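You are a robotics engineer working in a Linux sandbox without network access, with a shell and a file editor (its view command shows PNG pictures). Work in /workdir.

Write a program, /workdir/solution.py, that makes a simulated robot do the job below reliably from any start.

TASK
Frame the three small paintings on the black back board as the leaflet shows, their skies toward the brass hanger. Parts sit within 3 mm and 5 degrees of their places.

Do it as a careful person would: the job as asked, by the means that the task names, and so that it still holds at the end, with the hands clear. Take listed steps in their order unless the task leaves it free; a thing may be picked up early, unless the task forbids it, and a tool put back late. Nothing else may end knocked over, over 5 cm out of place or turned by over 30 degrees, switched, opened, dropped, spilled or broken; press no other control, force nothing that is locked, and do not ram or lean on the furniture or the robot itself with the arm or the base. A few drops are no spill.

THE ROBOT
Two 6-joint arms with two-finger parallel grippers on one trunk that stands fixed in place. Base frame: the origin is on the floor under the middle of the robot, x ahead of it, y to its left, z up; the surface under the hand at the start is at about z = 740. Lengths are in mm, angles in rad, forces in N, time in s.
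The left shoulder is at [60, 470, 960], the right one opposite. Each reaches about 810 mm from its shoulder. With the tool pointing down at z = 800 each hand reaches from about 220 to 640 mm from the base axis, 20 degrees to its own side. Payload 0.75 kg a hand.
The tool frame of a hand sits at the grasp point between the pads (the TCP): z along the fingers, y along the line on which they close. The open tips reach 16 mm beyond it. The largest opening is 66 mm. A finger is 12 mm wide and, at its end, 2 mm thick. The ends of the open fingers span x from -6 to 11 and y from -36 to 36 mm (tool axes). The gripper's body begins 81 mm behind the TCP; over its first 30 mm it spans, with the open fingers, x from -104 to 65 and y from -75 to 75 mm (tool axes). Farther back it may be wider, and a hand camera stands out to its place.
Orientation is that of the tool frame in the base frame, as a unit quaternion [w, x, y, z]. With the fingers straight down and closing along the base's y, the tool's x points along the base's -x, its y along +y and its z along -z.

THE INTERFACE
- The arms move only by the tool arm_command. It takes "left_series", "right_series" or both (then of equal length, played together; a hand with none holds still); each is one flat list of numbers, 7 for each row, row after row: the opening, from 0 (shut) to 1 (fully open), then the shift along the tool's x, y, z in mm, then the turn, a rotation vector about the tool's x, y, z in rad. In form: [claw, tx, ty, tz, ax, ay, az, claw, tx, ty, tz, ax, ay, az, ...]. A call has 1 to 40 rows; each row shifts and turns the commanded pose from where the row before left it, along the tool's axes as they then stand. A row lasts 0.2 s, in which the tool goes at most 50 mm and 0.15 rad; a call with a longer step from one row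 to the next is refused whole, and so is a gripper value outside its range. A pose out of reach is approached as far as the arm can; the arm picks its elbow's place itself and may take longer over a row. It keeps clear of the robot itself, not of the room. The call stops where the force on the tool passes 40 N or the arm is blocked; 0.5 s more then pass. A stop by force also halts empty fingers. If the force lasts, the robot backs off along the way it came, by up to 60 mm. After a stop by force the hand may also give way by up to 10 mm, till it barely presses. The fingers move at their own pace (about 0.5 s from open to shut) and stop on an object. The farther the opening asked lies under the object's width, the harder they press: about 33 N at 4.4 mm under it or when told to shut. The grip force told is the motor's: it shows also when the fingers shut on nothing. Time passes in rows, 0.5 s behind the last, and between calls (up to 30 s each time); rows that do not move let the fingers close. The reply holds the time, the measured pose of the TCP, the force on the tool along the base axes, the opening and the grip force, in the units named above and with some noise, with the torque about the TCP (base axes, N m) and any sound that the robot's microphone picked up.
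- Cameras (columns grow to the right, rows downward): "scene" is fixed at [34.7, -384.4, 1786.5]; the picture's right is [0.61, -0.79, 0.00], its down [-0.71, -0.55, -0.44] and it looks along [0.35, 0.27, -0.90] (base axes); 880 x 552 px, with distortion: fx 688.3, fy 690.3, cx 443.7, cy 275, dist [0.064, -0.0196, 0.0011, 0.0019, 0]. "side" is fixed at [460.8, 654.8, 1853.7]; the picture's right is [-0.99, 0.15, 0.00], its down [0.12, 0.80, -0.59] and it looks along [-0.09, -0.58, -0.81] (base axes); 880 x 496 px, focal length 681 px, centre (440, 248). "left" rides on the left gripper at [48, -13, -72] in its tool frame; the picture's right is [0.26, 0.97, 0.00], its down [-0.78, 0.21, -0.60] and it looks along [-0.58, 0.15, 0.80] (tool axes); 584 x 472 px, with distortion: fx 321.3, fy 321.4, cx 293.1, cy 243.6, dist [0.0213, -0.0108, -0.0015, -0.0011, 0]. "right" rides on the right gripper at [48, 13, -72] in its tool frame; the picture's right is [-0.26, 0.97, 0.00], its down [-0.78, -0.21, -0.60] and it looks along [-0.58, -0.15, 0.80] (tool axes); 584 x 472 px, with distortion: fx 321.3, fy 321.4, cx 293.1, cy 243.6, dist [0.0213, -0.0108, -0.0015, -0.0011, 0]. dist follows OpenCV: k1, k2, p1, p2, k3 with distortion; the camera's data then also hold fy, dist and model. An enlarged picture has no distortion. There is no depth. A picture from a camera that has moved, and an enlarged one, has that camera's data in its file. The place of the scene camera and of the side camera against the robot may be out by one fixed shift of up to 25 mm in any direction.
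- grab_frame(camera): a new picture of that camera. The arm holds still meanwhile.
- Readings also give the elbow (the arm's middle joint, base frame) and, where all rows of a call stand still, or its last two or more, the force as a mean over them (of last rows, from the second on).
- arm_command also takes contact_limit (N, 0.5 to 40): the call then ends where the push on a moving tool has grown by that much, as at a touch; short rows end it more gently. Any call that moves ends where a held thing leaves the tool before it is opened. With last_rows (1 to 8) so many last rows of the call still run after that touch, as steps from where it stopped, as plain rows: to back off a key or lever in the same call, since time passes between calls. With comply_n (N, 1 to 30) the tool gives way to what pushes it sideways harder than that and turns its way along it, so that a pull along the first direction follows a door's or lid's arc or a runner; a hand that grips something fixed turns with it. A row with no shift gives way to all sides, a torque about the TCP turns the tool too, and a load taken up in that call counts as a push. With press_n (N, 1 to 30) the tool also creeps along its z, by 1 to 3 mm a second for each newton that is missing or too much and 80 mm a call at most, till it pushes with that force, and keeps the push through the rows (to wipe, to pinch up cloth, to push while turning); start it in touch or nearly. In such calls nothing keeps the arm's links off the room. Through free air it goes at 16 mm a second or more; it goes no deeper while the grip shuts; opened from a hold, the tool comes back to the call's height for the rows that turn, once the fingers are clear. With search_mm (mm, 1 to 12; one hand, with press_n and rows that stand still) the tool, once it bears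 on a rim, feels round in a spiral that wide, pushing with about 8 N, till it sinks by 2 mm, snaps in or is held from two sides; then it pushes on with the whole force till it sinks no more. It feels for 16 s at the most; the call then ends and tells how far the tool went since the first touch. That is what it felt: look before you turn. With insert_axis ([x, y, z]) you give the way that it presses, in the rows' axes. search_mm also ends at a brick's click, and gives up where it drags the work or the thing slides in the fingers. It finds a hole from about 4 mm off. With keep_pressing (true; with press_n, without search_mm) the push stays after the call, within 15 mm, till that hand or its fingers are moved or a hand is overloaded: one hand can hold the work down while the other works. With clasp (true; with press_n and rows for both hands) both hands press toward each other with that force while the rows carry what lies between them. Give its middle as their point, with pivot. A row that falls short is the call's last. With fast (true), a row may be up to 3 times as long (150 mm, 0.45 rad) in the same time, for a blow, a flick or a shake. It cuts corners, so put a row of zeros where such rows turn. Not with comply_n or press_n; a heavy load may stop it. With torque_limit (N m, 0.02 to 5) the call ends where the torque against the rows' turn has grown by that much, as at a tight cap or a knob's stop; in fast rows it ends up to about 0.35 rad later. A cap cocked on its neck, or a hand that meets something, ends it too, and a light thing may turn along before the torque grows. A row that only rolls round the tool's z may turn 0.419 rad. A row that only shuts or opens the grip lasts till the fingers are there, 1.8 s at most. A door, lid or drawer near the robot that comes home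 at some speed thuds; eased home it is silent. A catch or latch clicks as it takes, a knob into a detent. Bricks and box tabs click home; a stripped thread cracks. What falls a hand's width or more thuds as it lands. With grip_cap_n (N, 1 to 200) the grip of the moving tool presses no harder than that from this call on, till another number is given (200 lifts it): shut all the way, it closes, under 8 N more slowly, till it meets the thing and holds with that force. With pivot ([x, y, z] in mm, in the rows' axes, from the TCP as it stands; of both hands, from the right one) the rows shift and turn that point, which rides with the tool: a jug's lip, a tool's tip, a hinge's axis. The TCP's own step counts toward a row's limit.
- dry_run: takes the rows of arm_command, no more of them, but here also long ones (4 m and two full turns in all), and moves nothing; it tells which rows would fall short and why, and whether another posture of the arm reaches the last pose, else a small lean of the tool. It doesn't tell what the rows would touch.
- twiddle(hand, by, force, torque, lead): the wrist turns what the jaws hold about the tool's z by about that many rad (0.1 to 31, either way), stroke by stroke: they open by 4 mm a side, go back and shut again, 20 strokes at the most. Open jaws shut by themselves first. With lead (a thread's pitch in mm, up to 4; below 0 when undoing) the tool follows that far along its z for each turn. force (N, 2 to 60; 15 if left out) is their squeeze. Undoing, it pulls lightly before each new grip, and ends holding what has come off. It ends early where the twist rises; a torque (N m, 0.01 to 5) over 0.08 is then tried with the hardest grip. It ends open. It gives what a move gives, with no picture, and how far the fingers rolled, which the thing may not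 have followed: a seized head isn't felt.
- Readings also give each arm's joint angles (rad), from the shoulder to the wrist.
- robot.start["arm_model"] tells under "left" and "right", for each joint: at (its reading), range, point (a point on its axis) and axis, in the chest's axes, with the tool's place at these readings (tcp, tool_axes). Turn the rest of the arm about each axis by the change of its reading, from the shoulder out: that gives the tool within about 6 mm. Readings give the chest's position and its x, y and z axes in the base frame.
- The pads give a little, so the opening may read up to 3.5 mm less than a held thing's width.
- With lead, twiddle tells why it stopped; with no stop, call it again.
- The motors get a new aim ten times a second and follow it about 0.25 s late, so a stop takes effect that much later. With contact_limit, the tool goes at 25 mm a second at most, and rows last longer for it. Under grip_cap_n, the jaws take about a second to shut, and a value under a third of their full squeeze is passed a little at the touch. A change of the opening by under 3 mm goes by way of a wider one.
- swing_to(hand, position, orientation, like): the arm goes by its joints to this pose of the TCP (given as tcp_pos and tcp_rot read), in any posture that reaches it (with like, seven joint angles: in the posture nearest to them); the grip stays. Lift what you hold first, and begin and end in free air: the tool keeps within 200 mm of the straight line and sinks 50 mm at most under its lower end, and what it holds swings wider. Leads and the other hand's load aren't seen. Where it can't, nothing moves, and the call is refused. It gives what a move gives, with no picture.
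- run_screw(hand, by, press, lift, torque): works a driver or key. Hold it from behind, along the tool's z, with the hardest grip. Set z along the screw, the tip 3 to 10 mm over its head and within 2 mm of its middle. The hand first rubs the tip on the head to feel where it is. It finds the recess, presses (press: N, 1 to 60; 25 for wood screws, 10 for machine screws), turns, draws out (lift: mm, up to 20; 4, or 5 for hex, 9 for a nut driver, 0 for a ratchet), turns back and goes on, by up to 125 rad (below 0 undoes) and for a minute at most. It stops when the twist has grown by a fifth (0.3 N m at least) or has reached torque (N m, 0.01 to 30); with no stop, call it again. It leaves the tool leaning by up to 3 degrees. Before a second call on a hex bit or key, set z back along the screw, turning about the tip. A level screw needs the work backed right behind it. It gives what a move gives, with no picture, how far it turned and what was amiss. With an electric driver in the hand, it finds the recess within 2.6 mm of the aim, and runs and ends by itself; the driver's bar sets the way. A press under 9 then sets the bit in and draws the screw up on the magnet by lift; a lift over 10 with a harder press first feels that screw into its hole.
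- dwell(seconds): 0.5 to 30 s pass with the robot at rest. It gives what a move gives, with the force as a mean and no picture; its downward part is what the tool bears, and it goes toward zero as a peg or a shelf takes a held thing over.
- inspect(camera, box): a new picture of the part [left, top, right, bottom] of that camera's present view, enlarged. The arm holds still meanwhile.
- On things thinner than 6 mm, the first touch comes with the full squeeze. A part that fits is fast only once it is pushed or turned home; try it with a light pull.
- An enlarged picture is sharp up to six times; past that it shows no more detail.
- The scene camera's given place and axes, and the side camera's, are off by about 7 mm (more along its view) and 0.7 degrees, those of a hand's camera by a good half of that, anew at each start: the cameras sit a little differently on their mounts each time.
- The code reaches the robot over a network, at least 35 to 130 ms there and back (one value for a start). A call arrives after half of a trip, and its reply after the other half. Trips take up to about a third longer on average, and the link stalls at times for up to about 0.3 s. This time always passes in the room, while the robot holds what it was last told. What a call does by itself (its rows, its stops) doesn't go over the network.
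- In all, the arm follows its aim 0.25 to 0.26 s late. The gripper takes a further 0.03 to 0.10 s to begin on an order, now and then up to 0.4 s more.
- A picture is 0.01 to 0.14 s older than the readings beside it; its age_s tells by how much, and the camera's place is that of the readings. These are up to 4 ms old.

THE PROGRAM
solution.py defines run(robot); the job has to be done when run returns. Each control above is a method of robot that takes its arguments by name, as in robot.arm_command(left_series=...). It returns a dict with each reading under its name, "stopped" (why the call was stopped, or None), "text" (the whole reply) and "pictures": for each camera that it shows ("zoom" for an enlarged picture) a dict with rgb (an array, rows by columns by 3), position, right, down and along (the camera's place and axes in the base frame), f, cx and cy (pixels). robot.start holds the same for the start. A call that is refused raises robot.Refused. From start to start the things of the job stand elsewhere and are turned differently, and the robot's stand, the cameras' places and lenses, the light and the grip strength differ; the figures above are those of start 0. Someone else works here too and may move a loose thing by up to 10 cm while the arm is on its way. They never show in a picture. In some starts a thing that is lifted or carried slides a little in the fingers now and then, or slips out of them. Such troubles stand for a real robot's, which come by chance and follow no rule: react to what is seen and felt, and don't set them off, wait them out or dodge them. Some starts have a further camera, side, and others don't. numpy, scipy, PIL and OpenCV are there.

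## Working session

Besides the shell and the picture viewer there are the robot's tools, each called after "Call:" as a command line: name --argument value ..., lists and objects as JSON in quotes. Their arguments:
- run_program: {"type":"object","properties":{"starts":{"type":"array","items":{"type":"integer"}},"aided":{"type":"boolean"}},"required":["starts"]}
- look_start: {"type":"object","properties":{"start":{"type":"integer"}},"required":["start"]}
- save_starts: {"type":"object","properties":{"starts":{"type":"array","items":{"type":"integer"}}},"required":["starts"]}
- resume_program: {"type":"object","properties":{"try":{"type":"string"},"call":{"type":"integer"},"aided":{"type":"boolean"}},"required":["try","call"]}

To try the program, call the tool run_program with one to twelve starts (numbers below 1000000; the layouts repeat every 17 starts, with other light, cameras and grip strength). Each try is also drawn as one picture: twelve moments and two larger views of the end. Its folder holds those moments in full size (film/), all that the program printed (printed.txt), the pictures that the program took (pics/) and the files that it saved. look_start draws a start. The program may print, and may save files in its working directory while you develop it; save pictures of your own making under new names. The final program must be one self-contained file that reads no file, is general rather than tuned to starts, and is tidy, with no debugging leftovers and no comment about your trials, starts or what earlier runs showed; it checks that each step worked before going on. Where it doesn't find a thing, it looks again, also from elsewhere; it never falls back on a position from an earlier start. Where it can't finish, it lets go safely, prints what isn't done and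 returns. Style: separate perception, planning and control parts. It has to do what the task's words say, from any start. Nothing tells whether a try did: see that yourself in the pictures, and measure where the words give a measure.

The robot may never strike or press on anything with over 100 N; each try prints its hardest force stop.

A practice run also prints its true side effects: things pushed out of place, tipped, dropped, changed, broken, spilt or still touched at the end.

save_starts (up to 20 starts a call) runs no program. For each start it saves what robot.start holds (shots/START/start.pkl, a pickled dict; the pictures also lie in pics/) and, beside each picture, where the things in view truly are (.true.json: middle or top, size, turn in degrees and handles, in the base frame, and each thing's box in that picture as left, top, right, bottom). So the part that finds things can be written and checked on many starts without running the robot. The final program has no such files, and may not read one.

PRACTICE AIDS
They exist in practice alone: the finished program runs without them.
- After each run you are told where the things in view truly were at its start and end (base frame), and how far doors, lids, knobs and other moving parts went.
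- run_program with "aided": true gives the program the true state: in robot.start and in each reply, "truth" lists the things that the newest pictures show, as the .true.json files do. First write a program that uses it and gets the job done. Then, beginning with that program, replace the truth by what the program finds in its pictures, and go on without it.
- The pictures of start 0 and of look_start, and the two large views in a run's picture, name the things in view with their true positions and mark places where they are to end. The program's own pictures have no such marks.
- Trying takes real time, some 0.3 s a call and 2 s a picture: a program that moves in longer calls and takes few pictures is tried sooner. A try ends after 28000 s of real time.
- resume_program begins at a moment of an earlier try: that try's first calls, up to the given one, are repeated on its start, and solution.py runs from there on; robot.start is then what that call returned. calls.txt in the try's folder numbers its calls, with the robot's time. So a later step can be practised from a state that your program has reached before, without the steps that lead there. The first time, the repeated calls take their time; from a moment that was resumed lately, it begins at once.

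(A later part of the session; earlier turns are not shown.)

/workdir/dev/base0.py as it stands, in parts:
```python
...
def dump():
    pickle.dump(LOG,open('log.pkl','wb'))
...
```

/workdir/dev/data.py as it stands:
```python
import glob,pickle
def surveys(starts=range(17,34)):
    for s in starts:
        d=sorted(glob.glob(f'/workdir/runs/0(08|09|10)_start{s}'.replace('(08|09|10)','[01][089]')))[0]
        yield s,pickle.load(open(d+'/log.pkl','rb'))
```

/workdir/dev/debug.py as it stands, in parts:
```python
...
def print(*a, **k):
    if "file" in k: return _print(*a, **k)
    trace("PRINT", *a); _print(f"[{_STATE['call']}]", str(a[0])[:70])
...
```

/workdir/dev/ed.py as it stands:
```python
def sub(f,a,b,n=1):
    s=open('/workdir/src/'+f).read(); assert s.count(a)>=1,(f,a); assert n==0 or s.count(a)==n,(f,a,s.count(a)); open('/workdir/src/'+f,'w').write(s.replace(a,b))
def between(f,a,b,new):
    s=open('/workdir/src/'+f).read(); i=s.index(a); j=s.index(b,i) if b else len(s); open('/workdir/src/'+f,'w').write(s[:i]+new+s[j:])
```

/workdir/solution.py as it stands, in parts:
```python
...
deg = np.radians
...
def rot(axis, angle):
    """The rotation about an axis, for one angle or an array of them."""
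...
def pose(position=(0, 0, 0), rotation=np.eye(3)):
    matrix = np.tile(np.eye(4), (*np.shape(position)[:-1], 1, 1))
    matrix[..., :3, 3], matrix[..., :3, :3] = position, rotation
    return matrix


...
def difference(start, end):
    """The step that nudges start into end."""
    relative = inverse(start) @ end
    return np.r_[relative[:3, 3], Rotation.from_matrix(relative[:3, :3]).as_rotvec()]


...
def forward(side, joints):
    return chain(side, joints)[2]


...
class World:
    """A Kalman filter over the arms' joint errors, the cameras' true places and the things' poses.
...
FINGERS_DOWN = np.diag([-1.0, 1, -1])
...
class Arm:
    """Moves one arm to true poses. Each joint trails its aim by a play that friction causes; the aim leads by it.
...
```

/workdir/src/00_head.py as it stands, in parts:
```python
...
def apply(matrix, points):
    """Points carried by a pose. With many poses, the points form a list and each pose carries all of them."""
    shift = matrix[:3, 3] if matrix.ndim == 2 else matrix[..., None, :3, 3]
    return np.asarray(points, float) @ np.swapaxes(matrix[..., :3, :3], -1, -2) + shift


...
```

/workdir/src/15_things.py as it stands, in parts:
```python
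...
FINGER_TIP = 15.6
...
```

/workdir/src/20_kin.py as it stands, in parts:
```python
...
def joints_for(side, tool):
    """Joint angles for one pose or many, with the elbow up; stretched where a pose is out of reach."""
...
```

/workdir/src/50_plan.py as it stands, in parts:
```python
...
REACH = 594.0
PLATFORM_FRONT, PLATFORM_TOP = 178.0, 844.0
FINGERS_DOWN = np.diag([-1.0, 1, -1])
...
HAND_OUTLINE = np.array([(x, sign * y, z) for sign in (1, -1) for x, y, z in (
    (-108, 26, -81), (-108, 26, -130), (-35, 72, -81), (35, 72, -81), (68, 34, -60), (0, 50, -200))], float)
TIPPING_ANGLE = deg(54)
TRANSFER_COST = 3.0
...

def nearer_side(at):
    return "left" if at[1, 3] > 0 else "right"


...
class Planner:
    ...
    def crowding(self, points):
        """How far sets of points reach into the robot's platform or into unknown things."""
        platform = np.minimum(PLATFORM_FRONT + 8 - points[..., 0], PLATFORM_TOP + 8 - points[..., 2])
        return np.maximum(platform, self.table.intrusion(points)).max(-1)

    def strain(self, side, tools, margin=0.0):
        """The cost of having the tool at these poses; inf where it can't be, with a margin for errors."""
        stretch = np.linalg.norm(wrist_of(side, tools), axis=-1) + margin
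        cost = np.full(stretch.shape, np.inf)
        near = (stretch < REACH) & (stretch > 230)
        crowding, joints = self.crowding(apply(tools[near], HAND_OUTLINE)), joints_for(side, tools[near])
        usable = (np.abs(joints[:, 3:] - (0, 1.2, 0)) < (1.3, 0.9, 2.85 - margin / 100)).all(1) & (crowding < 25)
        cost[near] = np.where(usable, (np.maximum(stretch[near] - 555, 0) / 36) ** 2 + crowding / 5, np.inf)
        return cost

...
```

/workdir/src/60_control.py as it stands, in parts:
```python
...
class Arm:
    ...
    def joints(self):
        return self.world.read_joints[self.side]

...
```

```bash
cd /workdir && cat runs/033_start63/probe.txt | cut -c1-900
```

```text
215 {'stopped': None, 'text': "right hand would fall short: row 2 (row 2: the arm would meet the robot's body; short by 73.0 mm and 0.0 rad; no clear posture reaches the last pose from here; it does with the tool turned by [0.0, 0.524, 0.0] rad about the base axes)", 'right hand would fall short': "row 2 (row 2: the arm would meet the robot's body; short by 73.0 mm and 0.0 rad; no clear posture reaches the last pose from here; it does with the tool turned by [0.0, 0.524, 0.0] rad about the base axes)", 'truth': [{'name': 'back board', 'centre': [466.0, 15.0, 750.0], 'size': [266.0, 194.0, 21.0], 'yaw': 5.0, 'tilt': 0, 'foot_top_z': [740.0, 761.0]}, {'name': 'forest painting', 'centre': [608.0, 204.0, 749.0], 'size': [54.0, 96.0, 18.0], 'yaw': 105.0, 'tilt': 0, 'foot_top_z': [740.0, 758.0]}, {'name': 'lake painting', 'centre': [407.0, 195.0, 749.0], 'size': [54.0, 96.0, 18.0], 'yaw': 77.0
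240 {'stopped': None, 'text': 'every row is in reach', 'every row is in reach': '', 'truth': [{'name': 'back board', 'centre': [466.0, 15.0, 750.0], 'size': [266.0, 194.0, 21.0], 'yaw': 5.0, 'tilt': 0, 'foot_top_z': [740.0, 761.0]}, {'name': 'forest painting', 'centre': [608.0, 204.0, 749.0], 'size': [54.0, 96.0, 18.0], 'yaw': 105.0, 'tilt': 0, 'foot_top_z': [740.0, 758.0]}, {'name': 'lake painting', 'centre': [407.0, 195.0, 749.0], 'size': [54.0, 96.0, 18.0], 'yaw': 77.0, 'tilt': 0, 'foot_top_z': [740.0, 758.0]}, {'name': 'field painting', 'centre': [519.0, 321.0, 749.0], 'size': [54.0, 96.0, 18.0], 'yaw': -151.0, 'tilt': 0, 'foot_top_z': [740.0, 758.0]}, {'name': 'long frame moulding', 'centre': [277.0, -11.0, 751.0], 'size': [265.0, 22.0, 22.0], 'yaw': -89.0, 'tilt': 0, 'foot_top_z': [740.0, 761.0]}, {'name': 'long frame moulding', 'centre': [489.0, -388.0, 751.0], 'size': [265.0, 22.
265 {'stopped': None, 'text': 'every row is in reach', 'every row is in reach': '', 'truth': [{'name': 'back board', 'centre': [466.0, 15.0, 750.0], 'size': [266.0, 194.0, 21.0], 'yaw': 5.0, 'tilt': 0, 'foot_top_z': [740.0, 761.0]}, {'name': 'forest painting', 'centre': [608.0, 204.0, 749.0], 'size': [54.0, 96.0, 18.0], 'yaw': 105.0, 'tilt': 0, 'foot_top_z': [740.0, 758.0]}, {'name': 'lake painting', 'centre': [407.0, 195.0, 749.0], 'size': [54.0, 96.0, 18.0], 'yaw': 77.0, 'tilt': 0, 'foot_top_z': [740.0, 758.0]}, {'name': 'field painting', 'centre': [519.0, 321.0, 749.0], 'size': [54.0, 96.0, 18.0], 'yaw': -151.0, 'tilt': 0, 'foot_top_z': [740.0, 758.0]}, {'name': 'long frame moulding', 'centre': [277.0, -11.0, 751.0], 'size': [265.0, 22.0, 22.0], 'yaw': -89.0, 'tilt': 0, 'foot_top_z': [740.0, 761.0]}, {'name': 'long frame moulding', 'centre': [489.0, -388.0, 751.0], 'size': [265.0, 22.
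```

```bash
cd /workdir && cat > /tmp/probe.py <<'E'

def run(robot):
    import pickle
    w = World(); arm = Arm(robot, w, "right"); out = []
    start = forward("right", arm.joints)
    def test(goal, claw):
        up = pose((120, 0, 60)) @ goal
        rows = [claw, *difference(start, up), claw, *difference(up, goal)]
        t = robot.dry_run(right_series=[float(v) for v in rows])["text"]
        out.append((goal, claw, t)); return t
    def boundary(y, z, R, claw):
        lo, hi = 160.0, 320.0
        for _ in range(6):
            m = (lo + hi) / 2
            if "every row" in test(pose((m, y, z), R), claw): hi = m
            else: lo = m
        print(y, z, claw, round(hi), out[-1][2][:110], file=f, flush=True)
    f = open("probe.txt", "w")
    for yaw in (0, 45, 90, 135, 180, -90):
        for ty, tx in ((0, 0), (15, 0), (30, 0), (-15, 0), (0, 25)):
            print(yaw, ty, tx, end=" : ", file=f)
            boundary(-290, 761, rot("y", deg(ty)) @ rot("x", deg(tx)) @ rot("z", deg(yaw)) @ FINGERS_DOWN, 1.0)
    for yaw in (0, 90, 180):
        for y, z, claw in ((-290, 761, 0.5), (-290, 761, 0.0), (-290, 785, 1.0), (-290, 810, 1.0), (-290, 835, 1.0), (-80, 761, 1.0), (-480, 761, 1.0)):
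            print(yaw, 0, 0, end=" : ", file=f)
            boundary(y, z, rot("z", deg(yaw)) @ FINGERS_DOWN, claw)
    pickle.dump(out, open("probe.pkl", "wb"))
E
cat src/*.py /tmp/probe.py > solution.py
```

```text
(no output)
```

Call:
run_program --starts '[63]' --aided true

```text
start 63: the program ran to its end; ended at 32 s after 306 calls; force stops 0; side effects: none; picture: runs/034_start63/film.png
truly, at the start (base frame, mm): back board middle [466.0, 15.0, 750.0], turned 5.0 degrees; forest painting middle [608.0, 204.0, 749.0], turned 105.0 degrees; lake painting middle [407.0, 195.0, 749.0], turned 77.0 degrees; field painting middle [519.0, 321.0, 749.0], turned -151.0 degrees; long frame moulding middle [277.0, -11.0, 751.0], turned -89.0 degrees; long frame moulding middle [489.0, -388.0, 751.0], turned -10.0 degrees; short frame moulding middle [317.0, -274.0, 751.0], turned 89.0 degrees; short frame moulding middle [446.0, -177.0, 751.0], turned 27.0 degrees
truly, at the end (base frame, mm): back board middle [466.0, 15.0, 750.0], turned 5.0 degrees; forest painting middle [608.0, 204.0, 749.0], turned 105.0 degrees; lake painting middle [407.0, 195.0, 749.0], turned 77.0 degrees; field painting middle [519.0, 321.0, 749.0], turned -151.0 degrees; long frame moulding middle [277.0, -11.0, 751.0], turned -89.0 degrees; long frame moulding middle [489.0, -388.0, 751.0], turned -10.0 degrees; short frame moulding middle [317.0, -274.0, 751.0], turned 89.0 degrees; short frame moulding middle [446.0, -177.0, 751.0], turned 27.0 degrees
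```

```bash
cd /workdir && cut -c1-130 runs/034_start63/probe.txt; cd dev; python3 - <<'E'
from lib import *
out=pickle.load(open('../runs/034_start63/probe.pkl','rb'))
import collections,re
print(collections.Counter(re.sub(r'[-\d.]+','#',t)[:120] for _,_,t in out).most_common(8))
E
```

```text
0 0 0 : -290 761 1.0 228 every row is in reach
0 15 0 : -290 761 1.0 188 every row is in reach
0 30 0 : -290 761 1.0 182 every row is in reach
0 -15 0 : -290 761 1.0 258 every row is in reach
0 0 25 : -290 761 1.0 230 right hand would fall short: row 2 (row 2: the arm would meet the robot's body; short by 6.0 mm and 0.0 
45 0 0 : -290 761 1.0 235 right hand would fall short: row 2 (row 2: the arm would meet the robot's body; short by 4.0 mm and 0.0 
45 15 0 : -290 761 1.0 220 right hand would fall short: row 2 (row 2: the arm would meet the robot's body; short by 6.0 mm and 0.0
45 30 0 : -290 761 1.0 208 every row is in reach
45 -15 0 : -290 761 1.0 258 every row is in reach
45 0 25 : -290 761 1.0 235 right hand would fall short: row 2 (row 2: the arm would meet the robot's body; short by 4.0 mm and 0.0
90 0 0 : -290 761 1.0 232 every row is in reach
90 15 0 : -290 761 1.0 220 right hand would fall short: row 2 (row 2: the arm would meet the robot's body; short by 4.0 mm and 0.0
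90 30 0 : -290 761 1.0 210 right hand would fall short: row 2 (row 2: the arm would meet the robot's body; short by 6.0 mm and 0.0
90 -15 0 : -290 761 1.0 270 right hand would fall short: row 2 (row 2: the arm would meet the robot's body; short by 4.0 mm and 0.
90 0 25 : -290 761 1.0 248 every row is in reach
135 0 0 : -290 761 1.0 235 right hand would fall short: row 2 (row 2: the arm would meet the robot's body; short by 4.0 mm and 0.0
135 15 0 : -290 761 1.0 220 right hand would fall short: row 2 (row 2: the arm would meet the robot's body; short by 4.0 mm and 0.
135 30 0 : -290 761 1.0 205 right hand would fall short: row 2 (row 2: the arm would meet the robot's body; short by 4.0 mm and 0.
135 -15 0 : -290 761 1.0 260 right hand would fall short: row 2 (row 2: the arm would meet the robot's body; short by 4.0 mm and 0
135 0 25 : -290 761 1.0 290 right hand would fall short: row 2 (row 2: joint 6 at its end (1 is at the shoulder); short by 5.0 mm 
180 0 0 : -290 761 1.0 200 right hand would fall short: row 2 (row 2: the arm would meet the robot's body; short by 6.0 mm and 0.0
180 15 0 : -290 761 1.0 188 every row is in reach
180 30 0 : -290 761 1.0 180 right hand would fall short: row 2 (row 2: the arm would meet the robot's body; short by 4.0 mm and 0.
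180 -15 0 : -290 761 1.0 302 every row is in reach
180 0 25 : -290 761 1.0 320 right hand would fall short: row 1, 2 (row 1: joint 6 at its end (1 is at the shoulder); short by 22.0
-90 0 0 : -290 761 1.0 232 every row is in reach
-90 15 0 : -290 761 1.0 220 right hand would fall short: row 2 (row 2: the arm would meet the robot's body; short by 4.0 mm and 0.
-90 30 0 : -290 761 1.0 210 right hand would fall short: row 2 (row 2: the arm would meet the robot's body; short by 6.0 mm and 0.
-90 -15 0 : -290 761 1.0 275 right hand would fall short: row 2 (row 2: joint 6 at its end (1 is at the shoulder); short by 7.0 mm
-90 0 25 : -290 761 1.0 248 every row is in reach
0 0 0 : -290 761 0.5 228 every row is in reach
0 0 0 : -290 761 0.0 228 every row is in reach
0 0 0 : -290 785 1.0 200 right hand would fall short: row 2 (row 2: the arm would meet the robot's body; short by 6.0 mm and 0.0 r
0 0 0 : -290 810 1.0 190 right hand would fall short: row 2 (row 2: the arm would meet the robot's body; short by 4.0 mm and 0.0 r
0 0 0 : -290 835 1.0 185 right hand would fall short: row 2 (row 2: the arm would meet the robot's body; short by 4.0 mm and 0.0 r
0 0 0 : -80 761 1.0 202 every row is in reach
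0 0 0 : -480 761 1.0 230 right hand would fall short: row 2 (row 2: the arm would meet the robot's body; short by 4.0 mm and 0.0 r
90 0 0 : -290 761 0.5 232 every row is in reach
90 0 0 : -290 761 0.0 232 every row is in reach
90 0 0 : -290 785 1.0 232 every row is in reach
90 0 0 : -290 810 1.0 222 every row is in reach
90 0 0 : -290 835 1.0 212 every row is in reach
90 0 0 : -80 761 1.0 232 every row is in reach
90 0 0 : -480 761 1.0 242 every row is in reach
180 0 0 : -290 761 0.5 200 right hand would fall short: row 2 (row 2: the arm would meet the robot's body; short by 6.0 mm and 0.0
180 0 0 : -290 761 0.0 200 right hand would fall short: row 2 (row 2: the arm would meet the robot's body; short by 6.0 mm and 0.0
180 0 0 : -290 785 1.0 198 every row is in reach
180 0 0 : -290 810 1.0 190 right hand would fall short: row 2 (row 2: the arm would meet the robot's body; short by 4.0 mm and 0.0
180 0 0 : -290 835 1.0 180 right hand would fall short: row 2 (row 2: the arm would meet the robot's body; short by 6.0 mm and 0.0
180 0 0 : -80 761 1.0 200 right hand would fall short: row 2 (row 2: the arm would meet the robot's body; short by 6.0 mm and 0.0 
180 0 0 : -480 761 1.0 320 right hand would fall short: row 1, 2 (row 1: joint 6 at its end (1 is at the shoulder); short by 11.0 
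[('every row is in reach', 144), ("right hand would fall short: row # (row #: the arm would meet the robot's body; short by # mm and # rad; no clear postur", 142), ('right hand would fall short: row #, # (row #: joint # at its end (# is at the shoulder); short by # mm and # rad; anothe', 10), ('right hand would fall short: row # (row #: joint # at its end (# is at the shoulder); short by # mm and # rad; no clear ', 4), ('right hand would fall short: row # (row #: joint # at its end (# is at the shoulder); short by # mm and # rad; another p', 4), ('right hand would fall short: row #, # (row #: joint # at its end (# is at the shoulder); short by # mm and # rad; no cle', 2)]
```

```bash
cd /workdir/dev && python3 - <<'E'
from ed import *
sub('50_plan.py','PLATFORM_FRONT, PLATFORM_TOP = 178.0, 844.0','PLATFORM_FRONT, PLATFORM_TOP = 178.0, 822.0')
sub('50_plan.py','''TIPPING_ANGLE =''','''FINGER_OUTLINE = np.array([(x, sign * y, z) for sign in (1, -1) for x, y, z in (
    (-22, 57, -45), (22, 57, -45), (2, 36, FINGER_TIP))])
TIPPING_ANGLE =''')
sub('50_plan.py','''        """How far sets of points reach into the robot's platform or into unknown things."""
        platform = np.minimum(PLATFORM_FRONT + 8 - points[..., 0], PLATFORM_TOP + 8 - points[..., 2])
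''','''        """How far sets of points reach into unknown things or into the room left around the robot's platform."""
        platform = np.minimum(PLATFORM_FRONT + 8 - points[..., 0], PLATFORM_TOP + 30 - points[..., 2])
''')
sub('50_plan.py','''        crowding, joints = self.crowding(apply(tools[near], HAND_OUTLINE)), joints_for(side, tools[near])
        usable = (np.abs(joints[:, 3:] - (0, 1.2, 0)) < (1.3, 0.9, 2.85 - margin / 100)).all(1) & (crowding < 25)
''','''        hand, joints = apply(tools[near], HAND_OUTLINE), joints_for(side, tools[near])
        crowding = self.crowding(hand)
        usable = (np.abs(joints[:, 3:] - (0, 1.2, 0)) < (1.3, 0.9, 2.85 - margin / 100)).all(1) & (crowding < 25)
        usable &= clear_of_platform(hand, margin) & clear_of_platform(apply(tools[near], FINGER_OUTLINE), margin)
''')
sub('50_plan.py','''def nearer_side(at):''','''def clear_of_platform(points, margin):
    """Whether sets of points lie wholly before or above the platform on which the arms stand."""
    return ((points[..., 0] > PLATFORM_FRONT + 6 + margin) | (points[..., 2] > PLATFORM_TOP + 8)).all(-1)


def nearer_side(at):''')
E
python3 - <<'E'
from lib import *
out=pickle.load(open('../runs/034_start63/probe.pkl','rb'))
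lines=open('../runs/034_start63/probe.txt').read().splitlines()
for k,l in enumerate(lines):
    g=out[6*k][0].copy(); obs=float(l.split()[7]); lim='joint' in ' '.join(t for _,_,t in out[6*k:6*k+6])
    for x in np.arange(150,400.):
        g[0,3]=x
        if clear_of_platform(apply(g,np.r_[HAND_OUTLINE,FINGER_OUTLINE]),0): break
    print(' '.join(l.split()[:7]),'obs',obs,'model',x,'%+d'%(x-obs),'(joint)' if lim else '')
E
grep -h -A14 "MOVE .* moulding .*cost \(9\.[5-9]\|1[0-9]\)" ../runs/02[4-9]*/log.txt ../runs/03[01]*/log.txt | grep "MOVE" | cut -c1-140 | head
```

```text
0 0 0 : -290 761 1.0 obs 228.0 model 253.0 +25 
0 15 0 : -290 761 1.0 obs 188.0 model 194.0 +6 
0 30 0 : -290 761 1.0 obs 182.0 model 194.0 +12 
0 -15 0 : -290 761 1.0 obs 258.0 model 266.0 +8 
0 0 25 : -290 761 1.0 obs 230.0 model 253.0 +23 
45 0 0 : -290 761 1.0 obs 235.0 model 257.0 +22 
45 15 0 : -290 761 1.0 obs 220.0 model 227.0 +7 
45 30 0 : -290 761 1.0 obs 208.0 model 216.0 +8 
45 -15 0 : -290 761 1.0 obs 258.0 model 279.0 +21 
45 0 25 : -290 761 1.0 obs 235.0 model 257.0 +22 
90 0 0 : -290 761 1.0 obs 232.0 model 242.0 +10 
90 15 0 : -290 761 1.0 obs 220.0 model 228.0 +8 
90 30 0 : -290 761 1.0 obs 210.0 model 223.0 +13 
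90 -15 0 : -290 761 1.0 obs 270.0 model 275.0 +5 
90 0 25 : -290 761 1.0 obs 248.0 model 257.0 +9 
135 0 0 : -290 761 1.0 obs 235.0 model 240.0 +5 
135 15 0 : -290 761 1.0 obs 220.0 model 227.0 +7 
135 30 0 : -290 761 1.0 obs 205.0 model 213.0 +8 
135 -15 0 : -290 761 1.0 obs 260.0 model 297.0 +37 
135 0 25 : -290 761 1.0 obs 290.0 model 260.0 -30 (joint)
180 0 0 : -290 761 1.0 obs 200.0 model 207.0 +7 
180 15 0 : -290 761 1.0 obs 188.0 model 194.0 +6 
180 30 0 : -290 761 1.0 obs 180.0 model 191.0 +11 
180 -15 0 : -290 761 1.0 obs 302.0 model 310.0 +8 
180 0 25 : -290 761 1.0 obs 320.0 model 293.0 -27 (joint)
-90 0 0 : -290 761 1.0 obs 232.0 model 242.0 +10 
-90 15 0 : -290 761 1.0 obs 220.0 model 228.0 +8 
-90 30 0 : -290 761 1.0 obs 210.0 model 223.0 +13 
-90 -15 0 : -290 761 1.0 obs 275.0 model 275.0 +0 (joint)
-90 0 25 : -290 761 1.0 obs 248.0 model 257.0 +9 
0 0 0 : -290 761 0.5 obs 228.0 model 253.0 +25 
0 0 0 : -290 761 0.0 obs 228.0 model 253.0 +25 
0 0 0 : -290 785 1.0 obs 200.0 model 207.0 +7 
0 0 0 : -290 810 1.0 obs 190.0 model 187.0 -3 
0 0 0 : -290 835 1.0 obs 185.0 model 187.0 +2 
0 0 0 : -80 761 1.0 obs 202.0 model 253.0 +51 
0 0 0 : -480 761 1.0 obs 230.0 model 253.0 +23 
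90 0 0 : -290 761 0.5 obs 232.0 model 242.0 +10 
90 0 0 : -290 761 0.0 obs 232.0 model 242.0 +10 
90 0 0 : -290 785 1.0 obs 232.0 model 242.0 +10 
90 0 0 : -290 810 1.0 obs 222.0 model 221.0 -1 
90 0 0 : -290 835 1.0 obs 212.0 model 221.0 +9 
90 0 0 : -80 761 1.0 obs 232.0 model 242.0 +10 
90 0 0 : -480 761 1.0 obs 242.0 model 242.0 +0 
180 0 0 : -290 761 0.5 obs 200.0 model 207.0 +7 
180 0 0 : -290 761 0.0 obs 200.0 model 207.0 +7 
180 0 0 : -290 785 1.0 obs 198.0 model 207.0 +9 
180 0 0 : -290 810 1.0 obs 190.0 model 183.0 -7 
180 0 0 : -290 835 1.0 obs 180.0 model 183.0 +3 
180 0 0 : -80 761 1.0 obs 200.0 model 207.0 +7 
180 0 0 : -480 761 1.0 obs 320.0 model 207.0 -113 (joint)
[419] MOVE short moulding right lean 18 off -35 cost 12.7 (array([ 540., -285.]), np.float64(68.0))
[442] MOVE short moulding right lean -25 off -16 cost 12.7 (array([ 540., -285.]), np.float64(68.0))
[113] MOVE short moulding right lean 0 off -3 cost 15.0 (array([ 490., -385.]), np.float64(180.0))
[491] MOVE short moulding right lean -25 off -16 cost 11.5 (array([ 565., -285.]), np.float64(90.0))
```

```bash
cd /workdir; wc -l src/*.py dev/*.py; cat src/50_plan.py
```

```text
   100 src/00_head.py
    50 src/10_shapes.py
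   109 src/15_things.py
    65 src/20_kin.py
   273 src/30_edges.py
   129 src/35_search.py
    52 src/37_table.py
   170 src/40_world.py
   230 src/45_eyes.py
   430 src/50_plan.py
   134 src/60_control.py
   370 src/70_job.py
    84 dev/base0.py
     5 dev/build.py
     5 dev/data.py
   102 dev/debug.py
    18 dev/e1.py
     8 dev/e2.py
     7 dev/e3.py
    20 dev/e4.py
     4 dev/ed.py
    18 dev/exp1.py
     8 dev/g0.py
    19 dev/g1.py
    37 dev/g10.py
    16 dev/g2.py
    27 dev/g3.py
    42 dev/g4.py
    23 dev/g5.py
    12 dev/g6.py
     8 dev/g7.py
     8 dev/g8.py
    30 dev/g9.py
    89 dev/geo.py
     7 dev/judge.py
    16 dev/k0.py
    14 dev/k1.py
    32 dev/lib.py
    10 dev/mont.py
    22 dev/p0.py
    12 dev/p1.py
    37 dev/p2.py
    22 dev/p3.py
    15 dev/p4.py
    16 dev/p5.py
    14 dev/p6.py
    21 dev/p7.py
    22 dev/p8.py
    15 dev/r1.py
    23 dev/reach0.py
    20 dev/s1.py
     9 dev/s2.py
    14 dev/s3.py
     8 dev/t1.py
     6 dev/t2.py
    23 dev/t3.py
    14 dev/t4.py
    12 dev/t5.py
    18 dev/t6.py
    20 dev/t7.py
    12 dev/t8.py
    24 dev/t9.py
    23 dev/tumble.py
    20 dev/util.py
  3223 total


# ======================================================================================================
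# Planning
# ======================================================================================================

REACH = 594.0
PLATFORM_FRONT, PLATFORM_TOP = 178.0, 822.0
FINGERS_DOWN = np.diag([-1.0, 1, -1])
FINGER_END = np.array([(-2.4, 0, FINGER_TIP), (7.6, 0, FINGER_TIP)])
FINGER_ROOM = ((-10, 10, 6), (2, 10, 6), (14, 10, 6), (-6, 3, 13), (11, 3, 13))
HAND_OUTLINE = np.array([(x, sign * y, z) for sign in (1, -1) for x, y, z in (
    (-108, 26, -81), (-108, 26, -130), (-35, 72, -81), (35, 72, -81), (68, 34, -60), (0, 50, -200))], float)
FINGER_OUTLINE = np.array([(x, sign * y, z) for sign in (1, -1) for x, y, z in (
    (-22, 57, -45), (22, 57, -45), (2, 36, FINGER_TIP))])
TIPPING_ANGLE = deg(54)
TRANSFER_COST = 3.0
DEAD_END = 3 * TRANSFER_COST


class Grasps:
    """Ways to take a thing across its width: tool poses in the thing's frame, and what each one costs."""

    def __init__(self, width, centres, offsets, tip_height, leans=(0, 10, 18, 25, 31)):
        self.width, self.opening = width, min(66.0, width + 16)
        tools, costs = [], []
        signed = sorted({sign * lean for lean in leans for sign in (1, -1)})
        for centre, offset, lean, flip in itertools.product(centres, offsets, deg(signed), (0, np.pi)):
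            turn = rot("z", flip) @ FINGERS_DOWN @ rot("y", lean)
            middle = turn @ (2.6, 0, 9.0)
            tools.append(centre @ pose((offset - middle[0], 0, tip_height - (FINGER_END @ turn[2]).min()), turn))
            costs.append(2.0 * (lean / deg(30)) ** 2 + 0.4 * abs(lean) / deg(30) + 0.8 * (offset / max(offsets)) ** 2)
        self.tools, self.costs = np.array(tools), np.array(costs)


GRASPS = {kind: Grasps(54, [np.eye(4)], (-22, -11, 0, 11, 22), 4.5) for kind in PAINTINGS}
GRASPS[LONG] = Grasps(22, [np.eye(4)], (-44, -22, 0, 22, 44), 4.5, (0, 10, 18, 25))
GRASPS[SHORT] = Grasps(22, [np.eye(4)], (-30, -15, 0, 15, 30), 4.5, (0, 10, 18, 25))
GRASPS.update({kind: Grasps(2 * kind.half[1], [np.eye(4)], (-30, -15, 0, 15, 30), 10, (0, 10, 18, 25))
               for kind in LONG.rolled + SHORT.rolled})
GRASPS[BOARD] = Grasps(39.3, [place for _, place in STEPS[0]], (-24, 0, 24), 0.5, (0, 12, 22, 30))


def outline_of(kind, spacing=24.0):
    """Points around a kind's foot."""
    corners = corners_of(kind)
    sides = [np.linspace(a, b, int(np.ceil(np.linalg.norm(b - a) / spacing)), endpoint=False)
             for a, b in zip(corners, np.roll(corners, -1, 0))]
    if kind is BOARD:
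        sides.append([(-14, kind.bounds[1], 0), (14, kind.bounds[1], 0)])
    return np.concatenate(sides)


def gap_between(kind, poses, other_kind, other_pose):
    """The distance between the feet of a kind at many poses and another at one pose; zero if they overlap."""
    relative = inverse(other_pose) @ poses
    return np.minimum(box_distance(apply(relative, outline_of(kind)), other_kind.half).min(-1),
                      box_distance(apply(inverse(relative), outline_of(other_kind)), kind.half).min(-1))


def distance_between(start, end):
    return np.linalg.norm(end[..., :2, 3] - start[..., :2, 3], axis=-1)


def turn_between(start, end):
    return wrap(yaw_of(end) - yaw_of(start))


def blend(start, end, share):
    """Level poses part of the way from start to end."""
    place = start[..., :3, 3] + share * (end[..., :3, 3] - start[..., :3, 3])
    return pose(place, rot("z", yaw_of(start) + share * turn_between(start, end)))


def tipped(kind, share):
    """A kind's pose in its own frame when it is tipped over its +y edge by a share of the full angle."""
    edge = (0, kind.half[1], 0)
    return pose(edge, rot("x", -share * TIPPING_ANGLE)) @ inverse(pose(edge))


def within_reach(side, tool, reach=REACH - 6):
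    """The pose, drawn level toward the shoulder as far as the arm needs."""
    wrist = wrist_of(side, tool)
    excess = 1 - np.sqrt(reach ** 2 - wrist[2] ** 2) / np.hypot(*wrist[:2])
    return pose(-max(excess, 0) * wrist * (1, 1, 0)) @ tool


def clear_of_platform(points, margin):
    """Whether sets of points lie wholly before or above the platform on which the arms stand."""
    return ((points[..., 0] > PLATFORM_FRONT + 6 + margin) | (points[..., 2] > PLATFORM_TOP + 8)).all(-1)


def nearer_side(at):
    return "left" if at[1, 3] > 0 else "right"


def facing_away(side, point, lean, turn=0.0):
    """The axes of a tool at a point, with its camera toward the shoulder; a negative lean points it outward."""
    away = np.arctan2(*(np.asarray(point)[:2] - SHOULDER[side][:2])[::-1])
    return rot("z", away + turn) @ FINGERS_DOWN @ rot("y", lean)


def gaze(side, point, distance, lean=0.0, turn=0.0):
    """A tool pose from which the hand's camera sees a point of the table."""
    axes = facing_away(side, point, lean, turn)
    sight = CAMERA_MOUNT[side][:3, 3] + distance * rot("y", -deg(20))[:, 2]
    return within_reach(side, pose((point[0], point[1], TABLE) - axes @ sight, axes), 570)


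def eased(count):
    return (1 - np.cos(np.pi * np.arange(1, count + 1) / count)) / 2


def path_between(side, start, end, pace=22.0):
    """Tool poses from start to end, with the wrist on a straight line and the hand turning about the vertical."""
    turn = turn_between(*(tool @ pose(rotation=FINGERS_DOWN) for tool in (start, end)))
    wrists = [wrist_of(side, tool) + SHOULDER[side] for tool in (start, end)]
    length, paths = np.linalg.norm(wrists[1] - wrists[0]), []
    for angle in (turn, turn - np.copysign(2 * np.pi, turn)):
        rest = Rotation.from_matrix((rot("z", angle) @ start[:3, :3]).T @ end[:3, :3]).as_rotvec()
        shares = eased(int(np.ceil(max(length / pace, np.hypot(angle, np.linalg.norm(rest)) / 0.07, 1.5))))
        turns = rot("z", shares * angle) @ start[:3, :3] @ Rotation.from_rotvec(shares[:, None] * rest).as_matrix()
        paths.append(pose(wrists[0] + shares[:, None] * (wrists[1] - wrists[0]) + HAND * turns[:, :, 2], turns))
    return min(paths, key=lambda path: np.abs(np.diff(joints_for(side, np.r_[start[None], path])[:, 5])).max())


class Move:
    """With one hand and one grasp, bring a thing to a place on the board, or to a spot to lie or be tipped over.

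    The grasp is the tool's pose in the thing's frame, and the width is what the fingers close on.
    A width of zero means that the shut fingers press on the thing and draw it along.
    """

    def __init__(self, cost, thing, side, grasp, width, place=None, spot=None, tip=False):
        self.cost, self.thing, self.side, self.grasp, self.width = cost, thing, side, grasp, width
        self.place, self.spot, self.tip = place, spot, tip


def best_grasp(cost, thing, costs, **goal):
    """The move with the cheapest of the costs, which are given for each hand and grasp."""
    grasps, (side, index) = GRASPS[thing.kind], np.unravel_index(costs.argmin(), costs.shape)
    return Move(cost, thing, SIDES[side], grasps.tools[index], grasps.width, **goal)


def cheapest(moves):
    return min((move for move in moves if move and np.isfinite(move.cost)), key=lambda move: move.cost, default=None)


class Planner:
    """Chooses where the board is to lie, and which hand brings each part there in what way."""

    def __init__(self, world, table):
        self.world, self.table = world, table
        self.failures, self.blocked = [], []

    # ----- what a pose costs -----

    def crowding(self, points):
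        """How far sets of points reach into unknown things or into the room left around the robot's platform."""
        platform = np.minimum(PLATFORM_FRONT + 8 - points[..., 0], PLATFORM_TOP + 30 - points[..., 2])
        return np.maximum(platform, self.table.intrusion(points)).max(-1)

    def strain(self, side, tools, margin=0.0):
        """The cost of having the tool at these poses; inf where it can't be, with a margin for errors."""
        stretch = np.linalg.norm(wrist_of(side, tools), axis=-1) + margin
        cost = np.full(stretch.shape, np.inf)
        near = (stretch < REACH) & (stretch > 230)
        hand, joints = apply(tools[near], HAND_OUTLINE), joints_for(side, tools[near])
        crowding = self.crowding(hand)
        usable = (np.abs(joints[:, 3:] - (0, 1.2, 0)) < (1.3, 0.9, 2.85 - margin / 100)).all(1) & (crowding < 25)
        usable &= clear_of_platform(hand, margin) & clear_of_platform(apply(tools[near], FINGER_OUTLINE), margin)
        cost[near] = np.where(usable, (np.maximum(stretch[near] - 555, 0) / 36) ** 2 + crowding / 5, np.inf)
        return cost

    def strains(self, kind, poses, margin=0.0):
        """The strain for each pose of a thing, each hand and each grasp."""
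        tools = poses[..., None, :, :] @ GRASPS[kind].tools
        return np.stack([self.strain(side, tools, margin) for side in SIDES], -2)

    @staticmethod
    def unwinding(kind, starts, ends):
        """For each pose, hand and grasp, inf if the wrist would meet its stop between a thing's start and end."""
        rolls = [np.stack([joints_for(side, poses[..., None, :, :] @ GRASPS[kind].tools)[..., 5] for side in SIDES], -2)
                 for poses in (starts, ends)]
        return np.where(np.abs(rolls[1] - rolls[0]) > np.pi, np.inf, 0)

    @staticmethod
    def grasp_distances(kind, grasp):
        relative = inverse(grasp) @ GRASPS[kind].tools
        return np.linalg.norm(relative[:, :3, 3], axis=1) + 60 * Rotation.from_matrix(relative[:, :3, :3]).magnitude()

    def grasp_costs(self, thing):
        """What each hand and grasp costs on a thing; those that have failed, and their like, are dearer."""
        costs = np.tile(GRASPS[thing.kind].costs, (len(SIDES), 1))
        for move in self.failures:
            if move.thing is thing:
                costs[SIDES.index(move.side)] += 0.8 * np.exp(-self.grasp_distances(thing.kind, move.grasp) / 25)
        return costs

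    def pick_costs(self, thing):
        """The cost of taking a thing where it lies, for each hand and grasp. A held thing keeps its grasp."""
        world, grasps = self.world, GRASPS[thing.kind]
        if thing.holder:
            cost = np.full((len(SIDES), len(grasps.costs)), np.inf)
            grasp = self.grasp_distances(thing.kind, inverse(world.in_hand(thing))).argmin()
            cost[SIDES.index(thing.holder), grasp] = 0
            return cost
        at = world.pose_of(thing)
        cost = self.grasp_costs(thing) + self.strains(thing.kind, at)
        if thing is not world.board:
            points = apply(at @ grasps.tools, [(x, sign * (grasps.opening / 2 + y), z)
                                               for sign in (1, -1) for x, y, z in FINGER_ROOM])
            cost += np.clip(world.heights(points, thing) - points[..., 2], 0, 3).max(1)
        return cost

    def route(self, side, start, end, load=np.zeros((0, 3))):
        """Tool poses from start to end; the hand turns where it and its load (points in its frame) have room."""
        wrists = [wrist_of(side, tool) + SHOULDER[side] for tool in (start, end)]
        routes = [path_between(side, start, end)]
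        for x, share in itertools.product((300, 360, 420, 480), (0, 0.5, 1)):
            y = (1 - share) * wrists[0][1] + share * wrists[1][1]
            stops = [within_reach(side, pose((x - wrist[0], y - wrist[1], 0)) @ tool)
                     for tool, wrist in zip((start, end), wrists)]
            routes.append(np.concatenate([path_between(side, a, b) for a, b in zip([start] + stops, stops + [end])]))
        points = np.r_[HAND_OUTLINE, load]
        points = np.concatenate([points + shift for shift in ((12, 12, 0), (12, -12, 0), (-12, 12, 0), (-12, -12, 0))])
        return min(routes, key=lambda path: len(path) + 5 * self.crowding(apply(path, points)).max()
                   + 1000 * max(np.abs(joints_for(side, path)[:, 5]).max() - 2.9, 0))

    # ----- the table and the board -----

    def neighbours(self, thing):
        return [other for other in self.world.things if other is not thing and other.loose]

    def open_places(self):
        """For each of the leaflet's steps, the kinds and places that are still empty."""
        steps = [[(kind, place) for kind, place in step if not any(place is part.place for part in self.world.seated)]
                 for step in STEPS]
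        return [step for step in steps if step]

    def places_for(self, kind):
        return [place for step in self.open_places() for wanted, place in step if wanted is kind]

    def spots(self, kind, spacing, turns):
        """Level poses at which a kind lies wholly on the free table."""
        x, y, yaw = np.meshgrid(np.arange(240, 640, spacing), np.arange(-560, 400, spacing),
                                np.arange(turns) * 2 * np.pi / turns)
        poses = flat_pose(x.ravel(), y.ravel(), TABLE, yaw.ravel())
        return poses[self.table.room(apply(poses, outline_of(kind))).min(-1) > (10 if kind is BOARD else 22)]

    def meets(self, thing, ends, other):
        """Whether a thing, slid to each of these poses, would run into another one or end close to it."""
        start, at = self.world.pose_of(thing), self.world.pose_of(other)
        gaps = [gap_between(thing.kind, blend(start, ends, share), other.kind, at) for share in np.linspace(0.2, 1, 5)]
        return (np.min(gaps, 0) < 8) | (gaps[-1] < 16)

    def handover_cost(self, kind, boards):
        """For each pose of the board, the cost of the best spot beside it that both hands reach."""
        spots = self.spots(kind, 25, 16)
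        spots = spots[(np.abs(spots[:, 1, 3]) < 200) & (yaw_of(spots) > -0.1) & (yaw_of(spots) < 3)]
        costs = (self.strains(kind, spots, 6) + GRASPS[kind].costs).min(-1).sum(-1)
        best = np.full(len(boards), np.inf)
        for index in np.argsort(costs)[:min(np.isfinite(costs).sum(), 400)]:
            unsettled = np.flatnonzero(np.isinf(best))
            best[unsettled[gap_between(BOARD, boards[unsettled], kind, spots[index]) > 30]] = costs[index]
        return best

    def fetch_cost(self, part, put, handover):
        """The cost of bringing a part to a place, in one go or by way of the table, for each pose of the board."""
        pick = self.pick_costs(part)
        first = pick.min(-1)
        if np.isinf(first.min()):
            first[SIDES.index(nearer_side(self.world.pose_of(part)))] = TRANSFER_COST
        first = np.minimum(first, first.min() + handover[:, None])
        relayed = TRANSFER_COST + 1 + (first + (put + GRASPS[part.kind].costs).min(-1)).min(-1)
        return np.minimum((pick + put).min((-1, -2)), relayed)

    def job_cost(self, boards, margin):
        """For each pose of the board, the cost of bringing all missing parts."""
        total = np.zeros(len(boards))
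        for kind in filter(self.places_for, (*PAINTINGS, LONG, SHORT)):
            puts = [self.strains(kind, boards @ place, margin) for place in self.places_for(kind)]
            handover = np.minimum(self.handover_cost(kind, boards), 4 * TRANSFER_COST)
            parts = [part for part in self.world.parts if part.kind is kind and part.place is None]
            total += np.min([sum(self.fetch_cost(part, put, handover) if part.known else put.min((-1, -2))
                                 for part, put in zip(order, puts)) for order in itertools.permutations(parts)], 0)
        return total

    def board_move(self, forced=False):
        """The drag that makes the rest of the job cheapest; None if the board lies well enough and none is forced."""
        world, board = self.world, self.world.board
        start, ends = world.pose_of(board), self.spots(BOARD, 20, 24)
        ends = ends[(distance_between(start, ends) < 260) & (np.abs(turn_between(start, ends)) < deg(100))]
        drags = self.strains(BOARD, start) + self.grasp_costs(board) + self.strains(BOARD, ends, 4)
        drags += self.strains(BOARD, blend(start, ends, 0.5)) / 9 + self.unwinding(BOARD, start, ends)
        cost = TRANSFER_COST + 0.6 * drags.min((-1, -2))
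        cost += distance_between(start, ends) / 150 + np.abs(turn_between(start, ends)) / deg(90)
        for part in self.neighbours(board):
            cost += (TRANSFER_COST + 1) * self.meets(board, ends, part)
        usable = np.flatnonzero((cost < 18) & (distance_between(start, ends) > 15))
        if len(usable) == 0:
            return None
        cost = cost[usable] + self.job_cost(ends[usable], 8)
        if not cost.min() < (np.inf if forced else self.job_cost(start[None], 0)[0]):
            return None
        best = usable[cost.argmin()]
        move = best_grasp(cost.min(), board, drags[best], spot=ends[best])
        for part in world.seated:
            if part.kind in PAINTINGS and abs(part.place[0, 3] - move.grasp[0, 3]) < 1:
                move.grasp, move.width = raised(move.grasp, 4), GRASPS[part.kind].width
        return move

    # ----- the parts -----

    def is_free(self, part, kind, spots, board):
        """Whether a kind at each spot keeps clear of a part's neighbours, and of the board on its way to a pose."""
        world = self.world
        taken = [(other.kind, world.pose_of(other)) for other in self.neighbours(part)] + self.blocked
        taken += [(BOARD, blend(world.pose_of(world.board), board, share)) for share in (0.33, 0.67, 1)]
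        return np.min([gap_between(kind, spots, *other) for other in taken], 0) > 24

    def tipping_costs(self, part):
        """Spots for tipping a rolled moulding over, and what that costs there with each hand and grasp.

        The slanted hand needs a strip of free table beside the moulding, about as long as a short one.
        """
        kind, board, spots = part.kind, self.world.pose_of(self.world.board), self.spots(part.kind, 25, 16)
        for strip, shift in ((kind, 0), (SHORT, 40), (SHORT, 80), (SHORT, 125)):
            beside = spots @ pose((0, shift, 0))
            on_table = self.table.room(apply(beside, outline_of(strip))).min(-1) > 20
            spots = spots[on_table & self.is_free(part, strip, beside, board)]
        tilted = spots @ tipped(kind, 1)
        stages = (spots, spots @ tipped(kind, 0.5), tilted, raised(tilted @ pose((0, 0, 50)), 70))
        leaning = np.abs(GRASPS[kind].tools[:, 2, 0]) > np.sin(deg(11))
        costs = sum(self.strains(kind, stage, 10) for stage in stages) + self.unwinding(kind, spots, tilted)
        return spots, costs + np.where(leaning, np.inf, 0)

    def roll_back(self, part):
        """The move that tips a rolled moulding a quarter turn toward upright."""
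        spots, costs = self.tipping_costs(part)
        return self.nearest(part, spots, self.pick_costs(part) + costs, TRANSFER_COST, tip=True)

    def lay_aside(self, part, board, dead_end=np.inf):
        """The move to a free spot from which the part can best go on: to its place on a board at this pose, or
        to be tipped over. A spot from which it can't in one move costs as much more as the dead end says.
        """
        kind, spots = part.kind, self.spots(part.kind, 25, 16)
        spots = spots[self.is_free(part, kind, spots, board)]
        there = self.strains(kind, spots, 6)
        if kind is kind.upright:
            put = np.min([self.strains(kind, board @ place) for place in self.places_for(kind)], 0)
        else:
            put = self.tipping_costs(part)[1].min(0, initial=np.inf)
        onward = (there + GRASPS[kind].costs + np.minimum(put, dead_end)).min((-1, -2), keepdims=True)
        return self.nearest(part, spots, self.pick_costs(part) + there + onward, 2 * TRANSFER_COST)

    def nearest(self, part, spots, costs, base, tip=False):
        """The cheapest move to a spot, given the costs for each spot, hand and grasp; a short way is preferred."""
        at = self.world.pose_of(part)
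        cost = costs.min((-1, -2)) + distance_between(at, spots) / 500 + np.abs(turn_between(at, spots)) / 8
        if cost.min(initial=np.inf) < np.inf:
            return best_grasp(base + cost.min(), part, costs[cost.argmin()], spot=spots[cost.argmin()], tip=tip)
        return None

    def pull(self, part):
        """The move that draws a part, which is too far away to be taken, toward the nearer shoulder."""
        at = self.world.pose_of(part)
        side = nearer_side(at)
        toward = apply(inverse(at), SHOULDER[side])
        along = np.clip(90 * toward[0] / np.hypot(*toward[:2]), -0.45 * part.kind.half[0], 0.45 * part.kind.half[0])
        touch = apply(at, (along, 0, part.kind.height))
        for lean in deg(np.arange(-15, -41, -5)):
            axes = facing_away(side, touch, lean)
            tool = pose(touch - axes @ FINGER_END[1], axes)
            if self.strain(side, tool[None], 12)[0] < 2:
                break
        else:
            return None
        heading = np.arctan2(*(SHOULDER[side] - touch)[1::-1]) + deg(np.arange(-60, 61, 15))
        shifts = pose(np.concatenate([length * np.c_[np.cos(heading), np.sin(heading), 0 * heading]
                                      for length in range(50, 171, 20)]))
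        ends = shifts @ flattened(at, TABLE)
        cost = (self.strains(part.kind, ends, 20) + GRASPS[part.kind].costs).min((-1, -2))
        cost += self.strain(side, shifts @ tool) + distance_between(at, ends) / 100
        cost += np.maximum(15 - self.table.room(apply(ends, outline_of(part.kind))).min(-1), 0)
        for other in self.neighbours(part):
            cost += 4 * self.meets(part, ends, other)
        best = cost.argmin()
        return cheapest([Move(3 * TRANSFER_COST + cost[best], part, side, inverse(at) @ tool, 0, spot=ends[best])])

    def part_move(self, parts):
        """The cheapest move of one of these parts toward a place of the leaflet's present step, or None."""
        world = self.world
        board, moves = world.pose_of(world.board), []
        for part, (kind, place) in itertools.product(parts, self.open_places()[0]):
            if part.kind is kind:
                direct = TRANSFER_COST + self.pick_costs(part) + self.strains(kind, board @ place)
                direct -= TRANSFER_COST * (world.misfit(part, place) < 40)
                moves.append(best_grasp(direct.min(), part, direct, place=place))
        if all(move.cost > 2 * TRANSFER_COST for move in moves):
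            for part in parts:
                moves.append(self.lay_aside(part, board) if self.pick_costs(part).min() < np.inf else self.pull(part))
        return cheapest(moves)

    def leaflet_move(self):
        """The next move of the leaflet's present step; it may be one that brings the board to a better pose."""
        world = self.world
        due = [part for part in world.parts if part.loose and part.kind in dict(self.open_places()[0])]
        if not due:
            return None
        move = None if world.seated else self.board_move()
        move = move or self.part_move(due) or self.board_move(forced=True)
        if move and move.thing is world.board:
            in_the_way = [part for part in self.neighbours(world.board) if self.meets(world.board, move.spot, part)]
            return next(filter(None, (self.lay_aside(part, move.spot, DEAD_END) for part in in_the_way)), move)
        return move

    def options(self):
        """Moves, or None in their stead, by urgency. Parts that have fallen come first, from the top down."""
        world = self.world
        for part in sorted(filter(world.perched, world.parts), key=lambda part: -world.pose_of(part)[2, 3]):
            yield self.part_move([part]) or self.lay_aside(part, world.pose_of(world.board), DEAD_END)
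        rolled = [part for part in world.parts if part.loose and part.kind is not part.kind.upright]
        yield from map(self.roll_back, rolled)
        yield self.leaflet_move()
        yield self.part_move(rolled)

    def next_move(self):
        """What to do next, or None if nothing helps."""
        return next(filter(None, self.options()), None)
```

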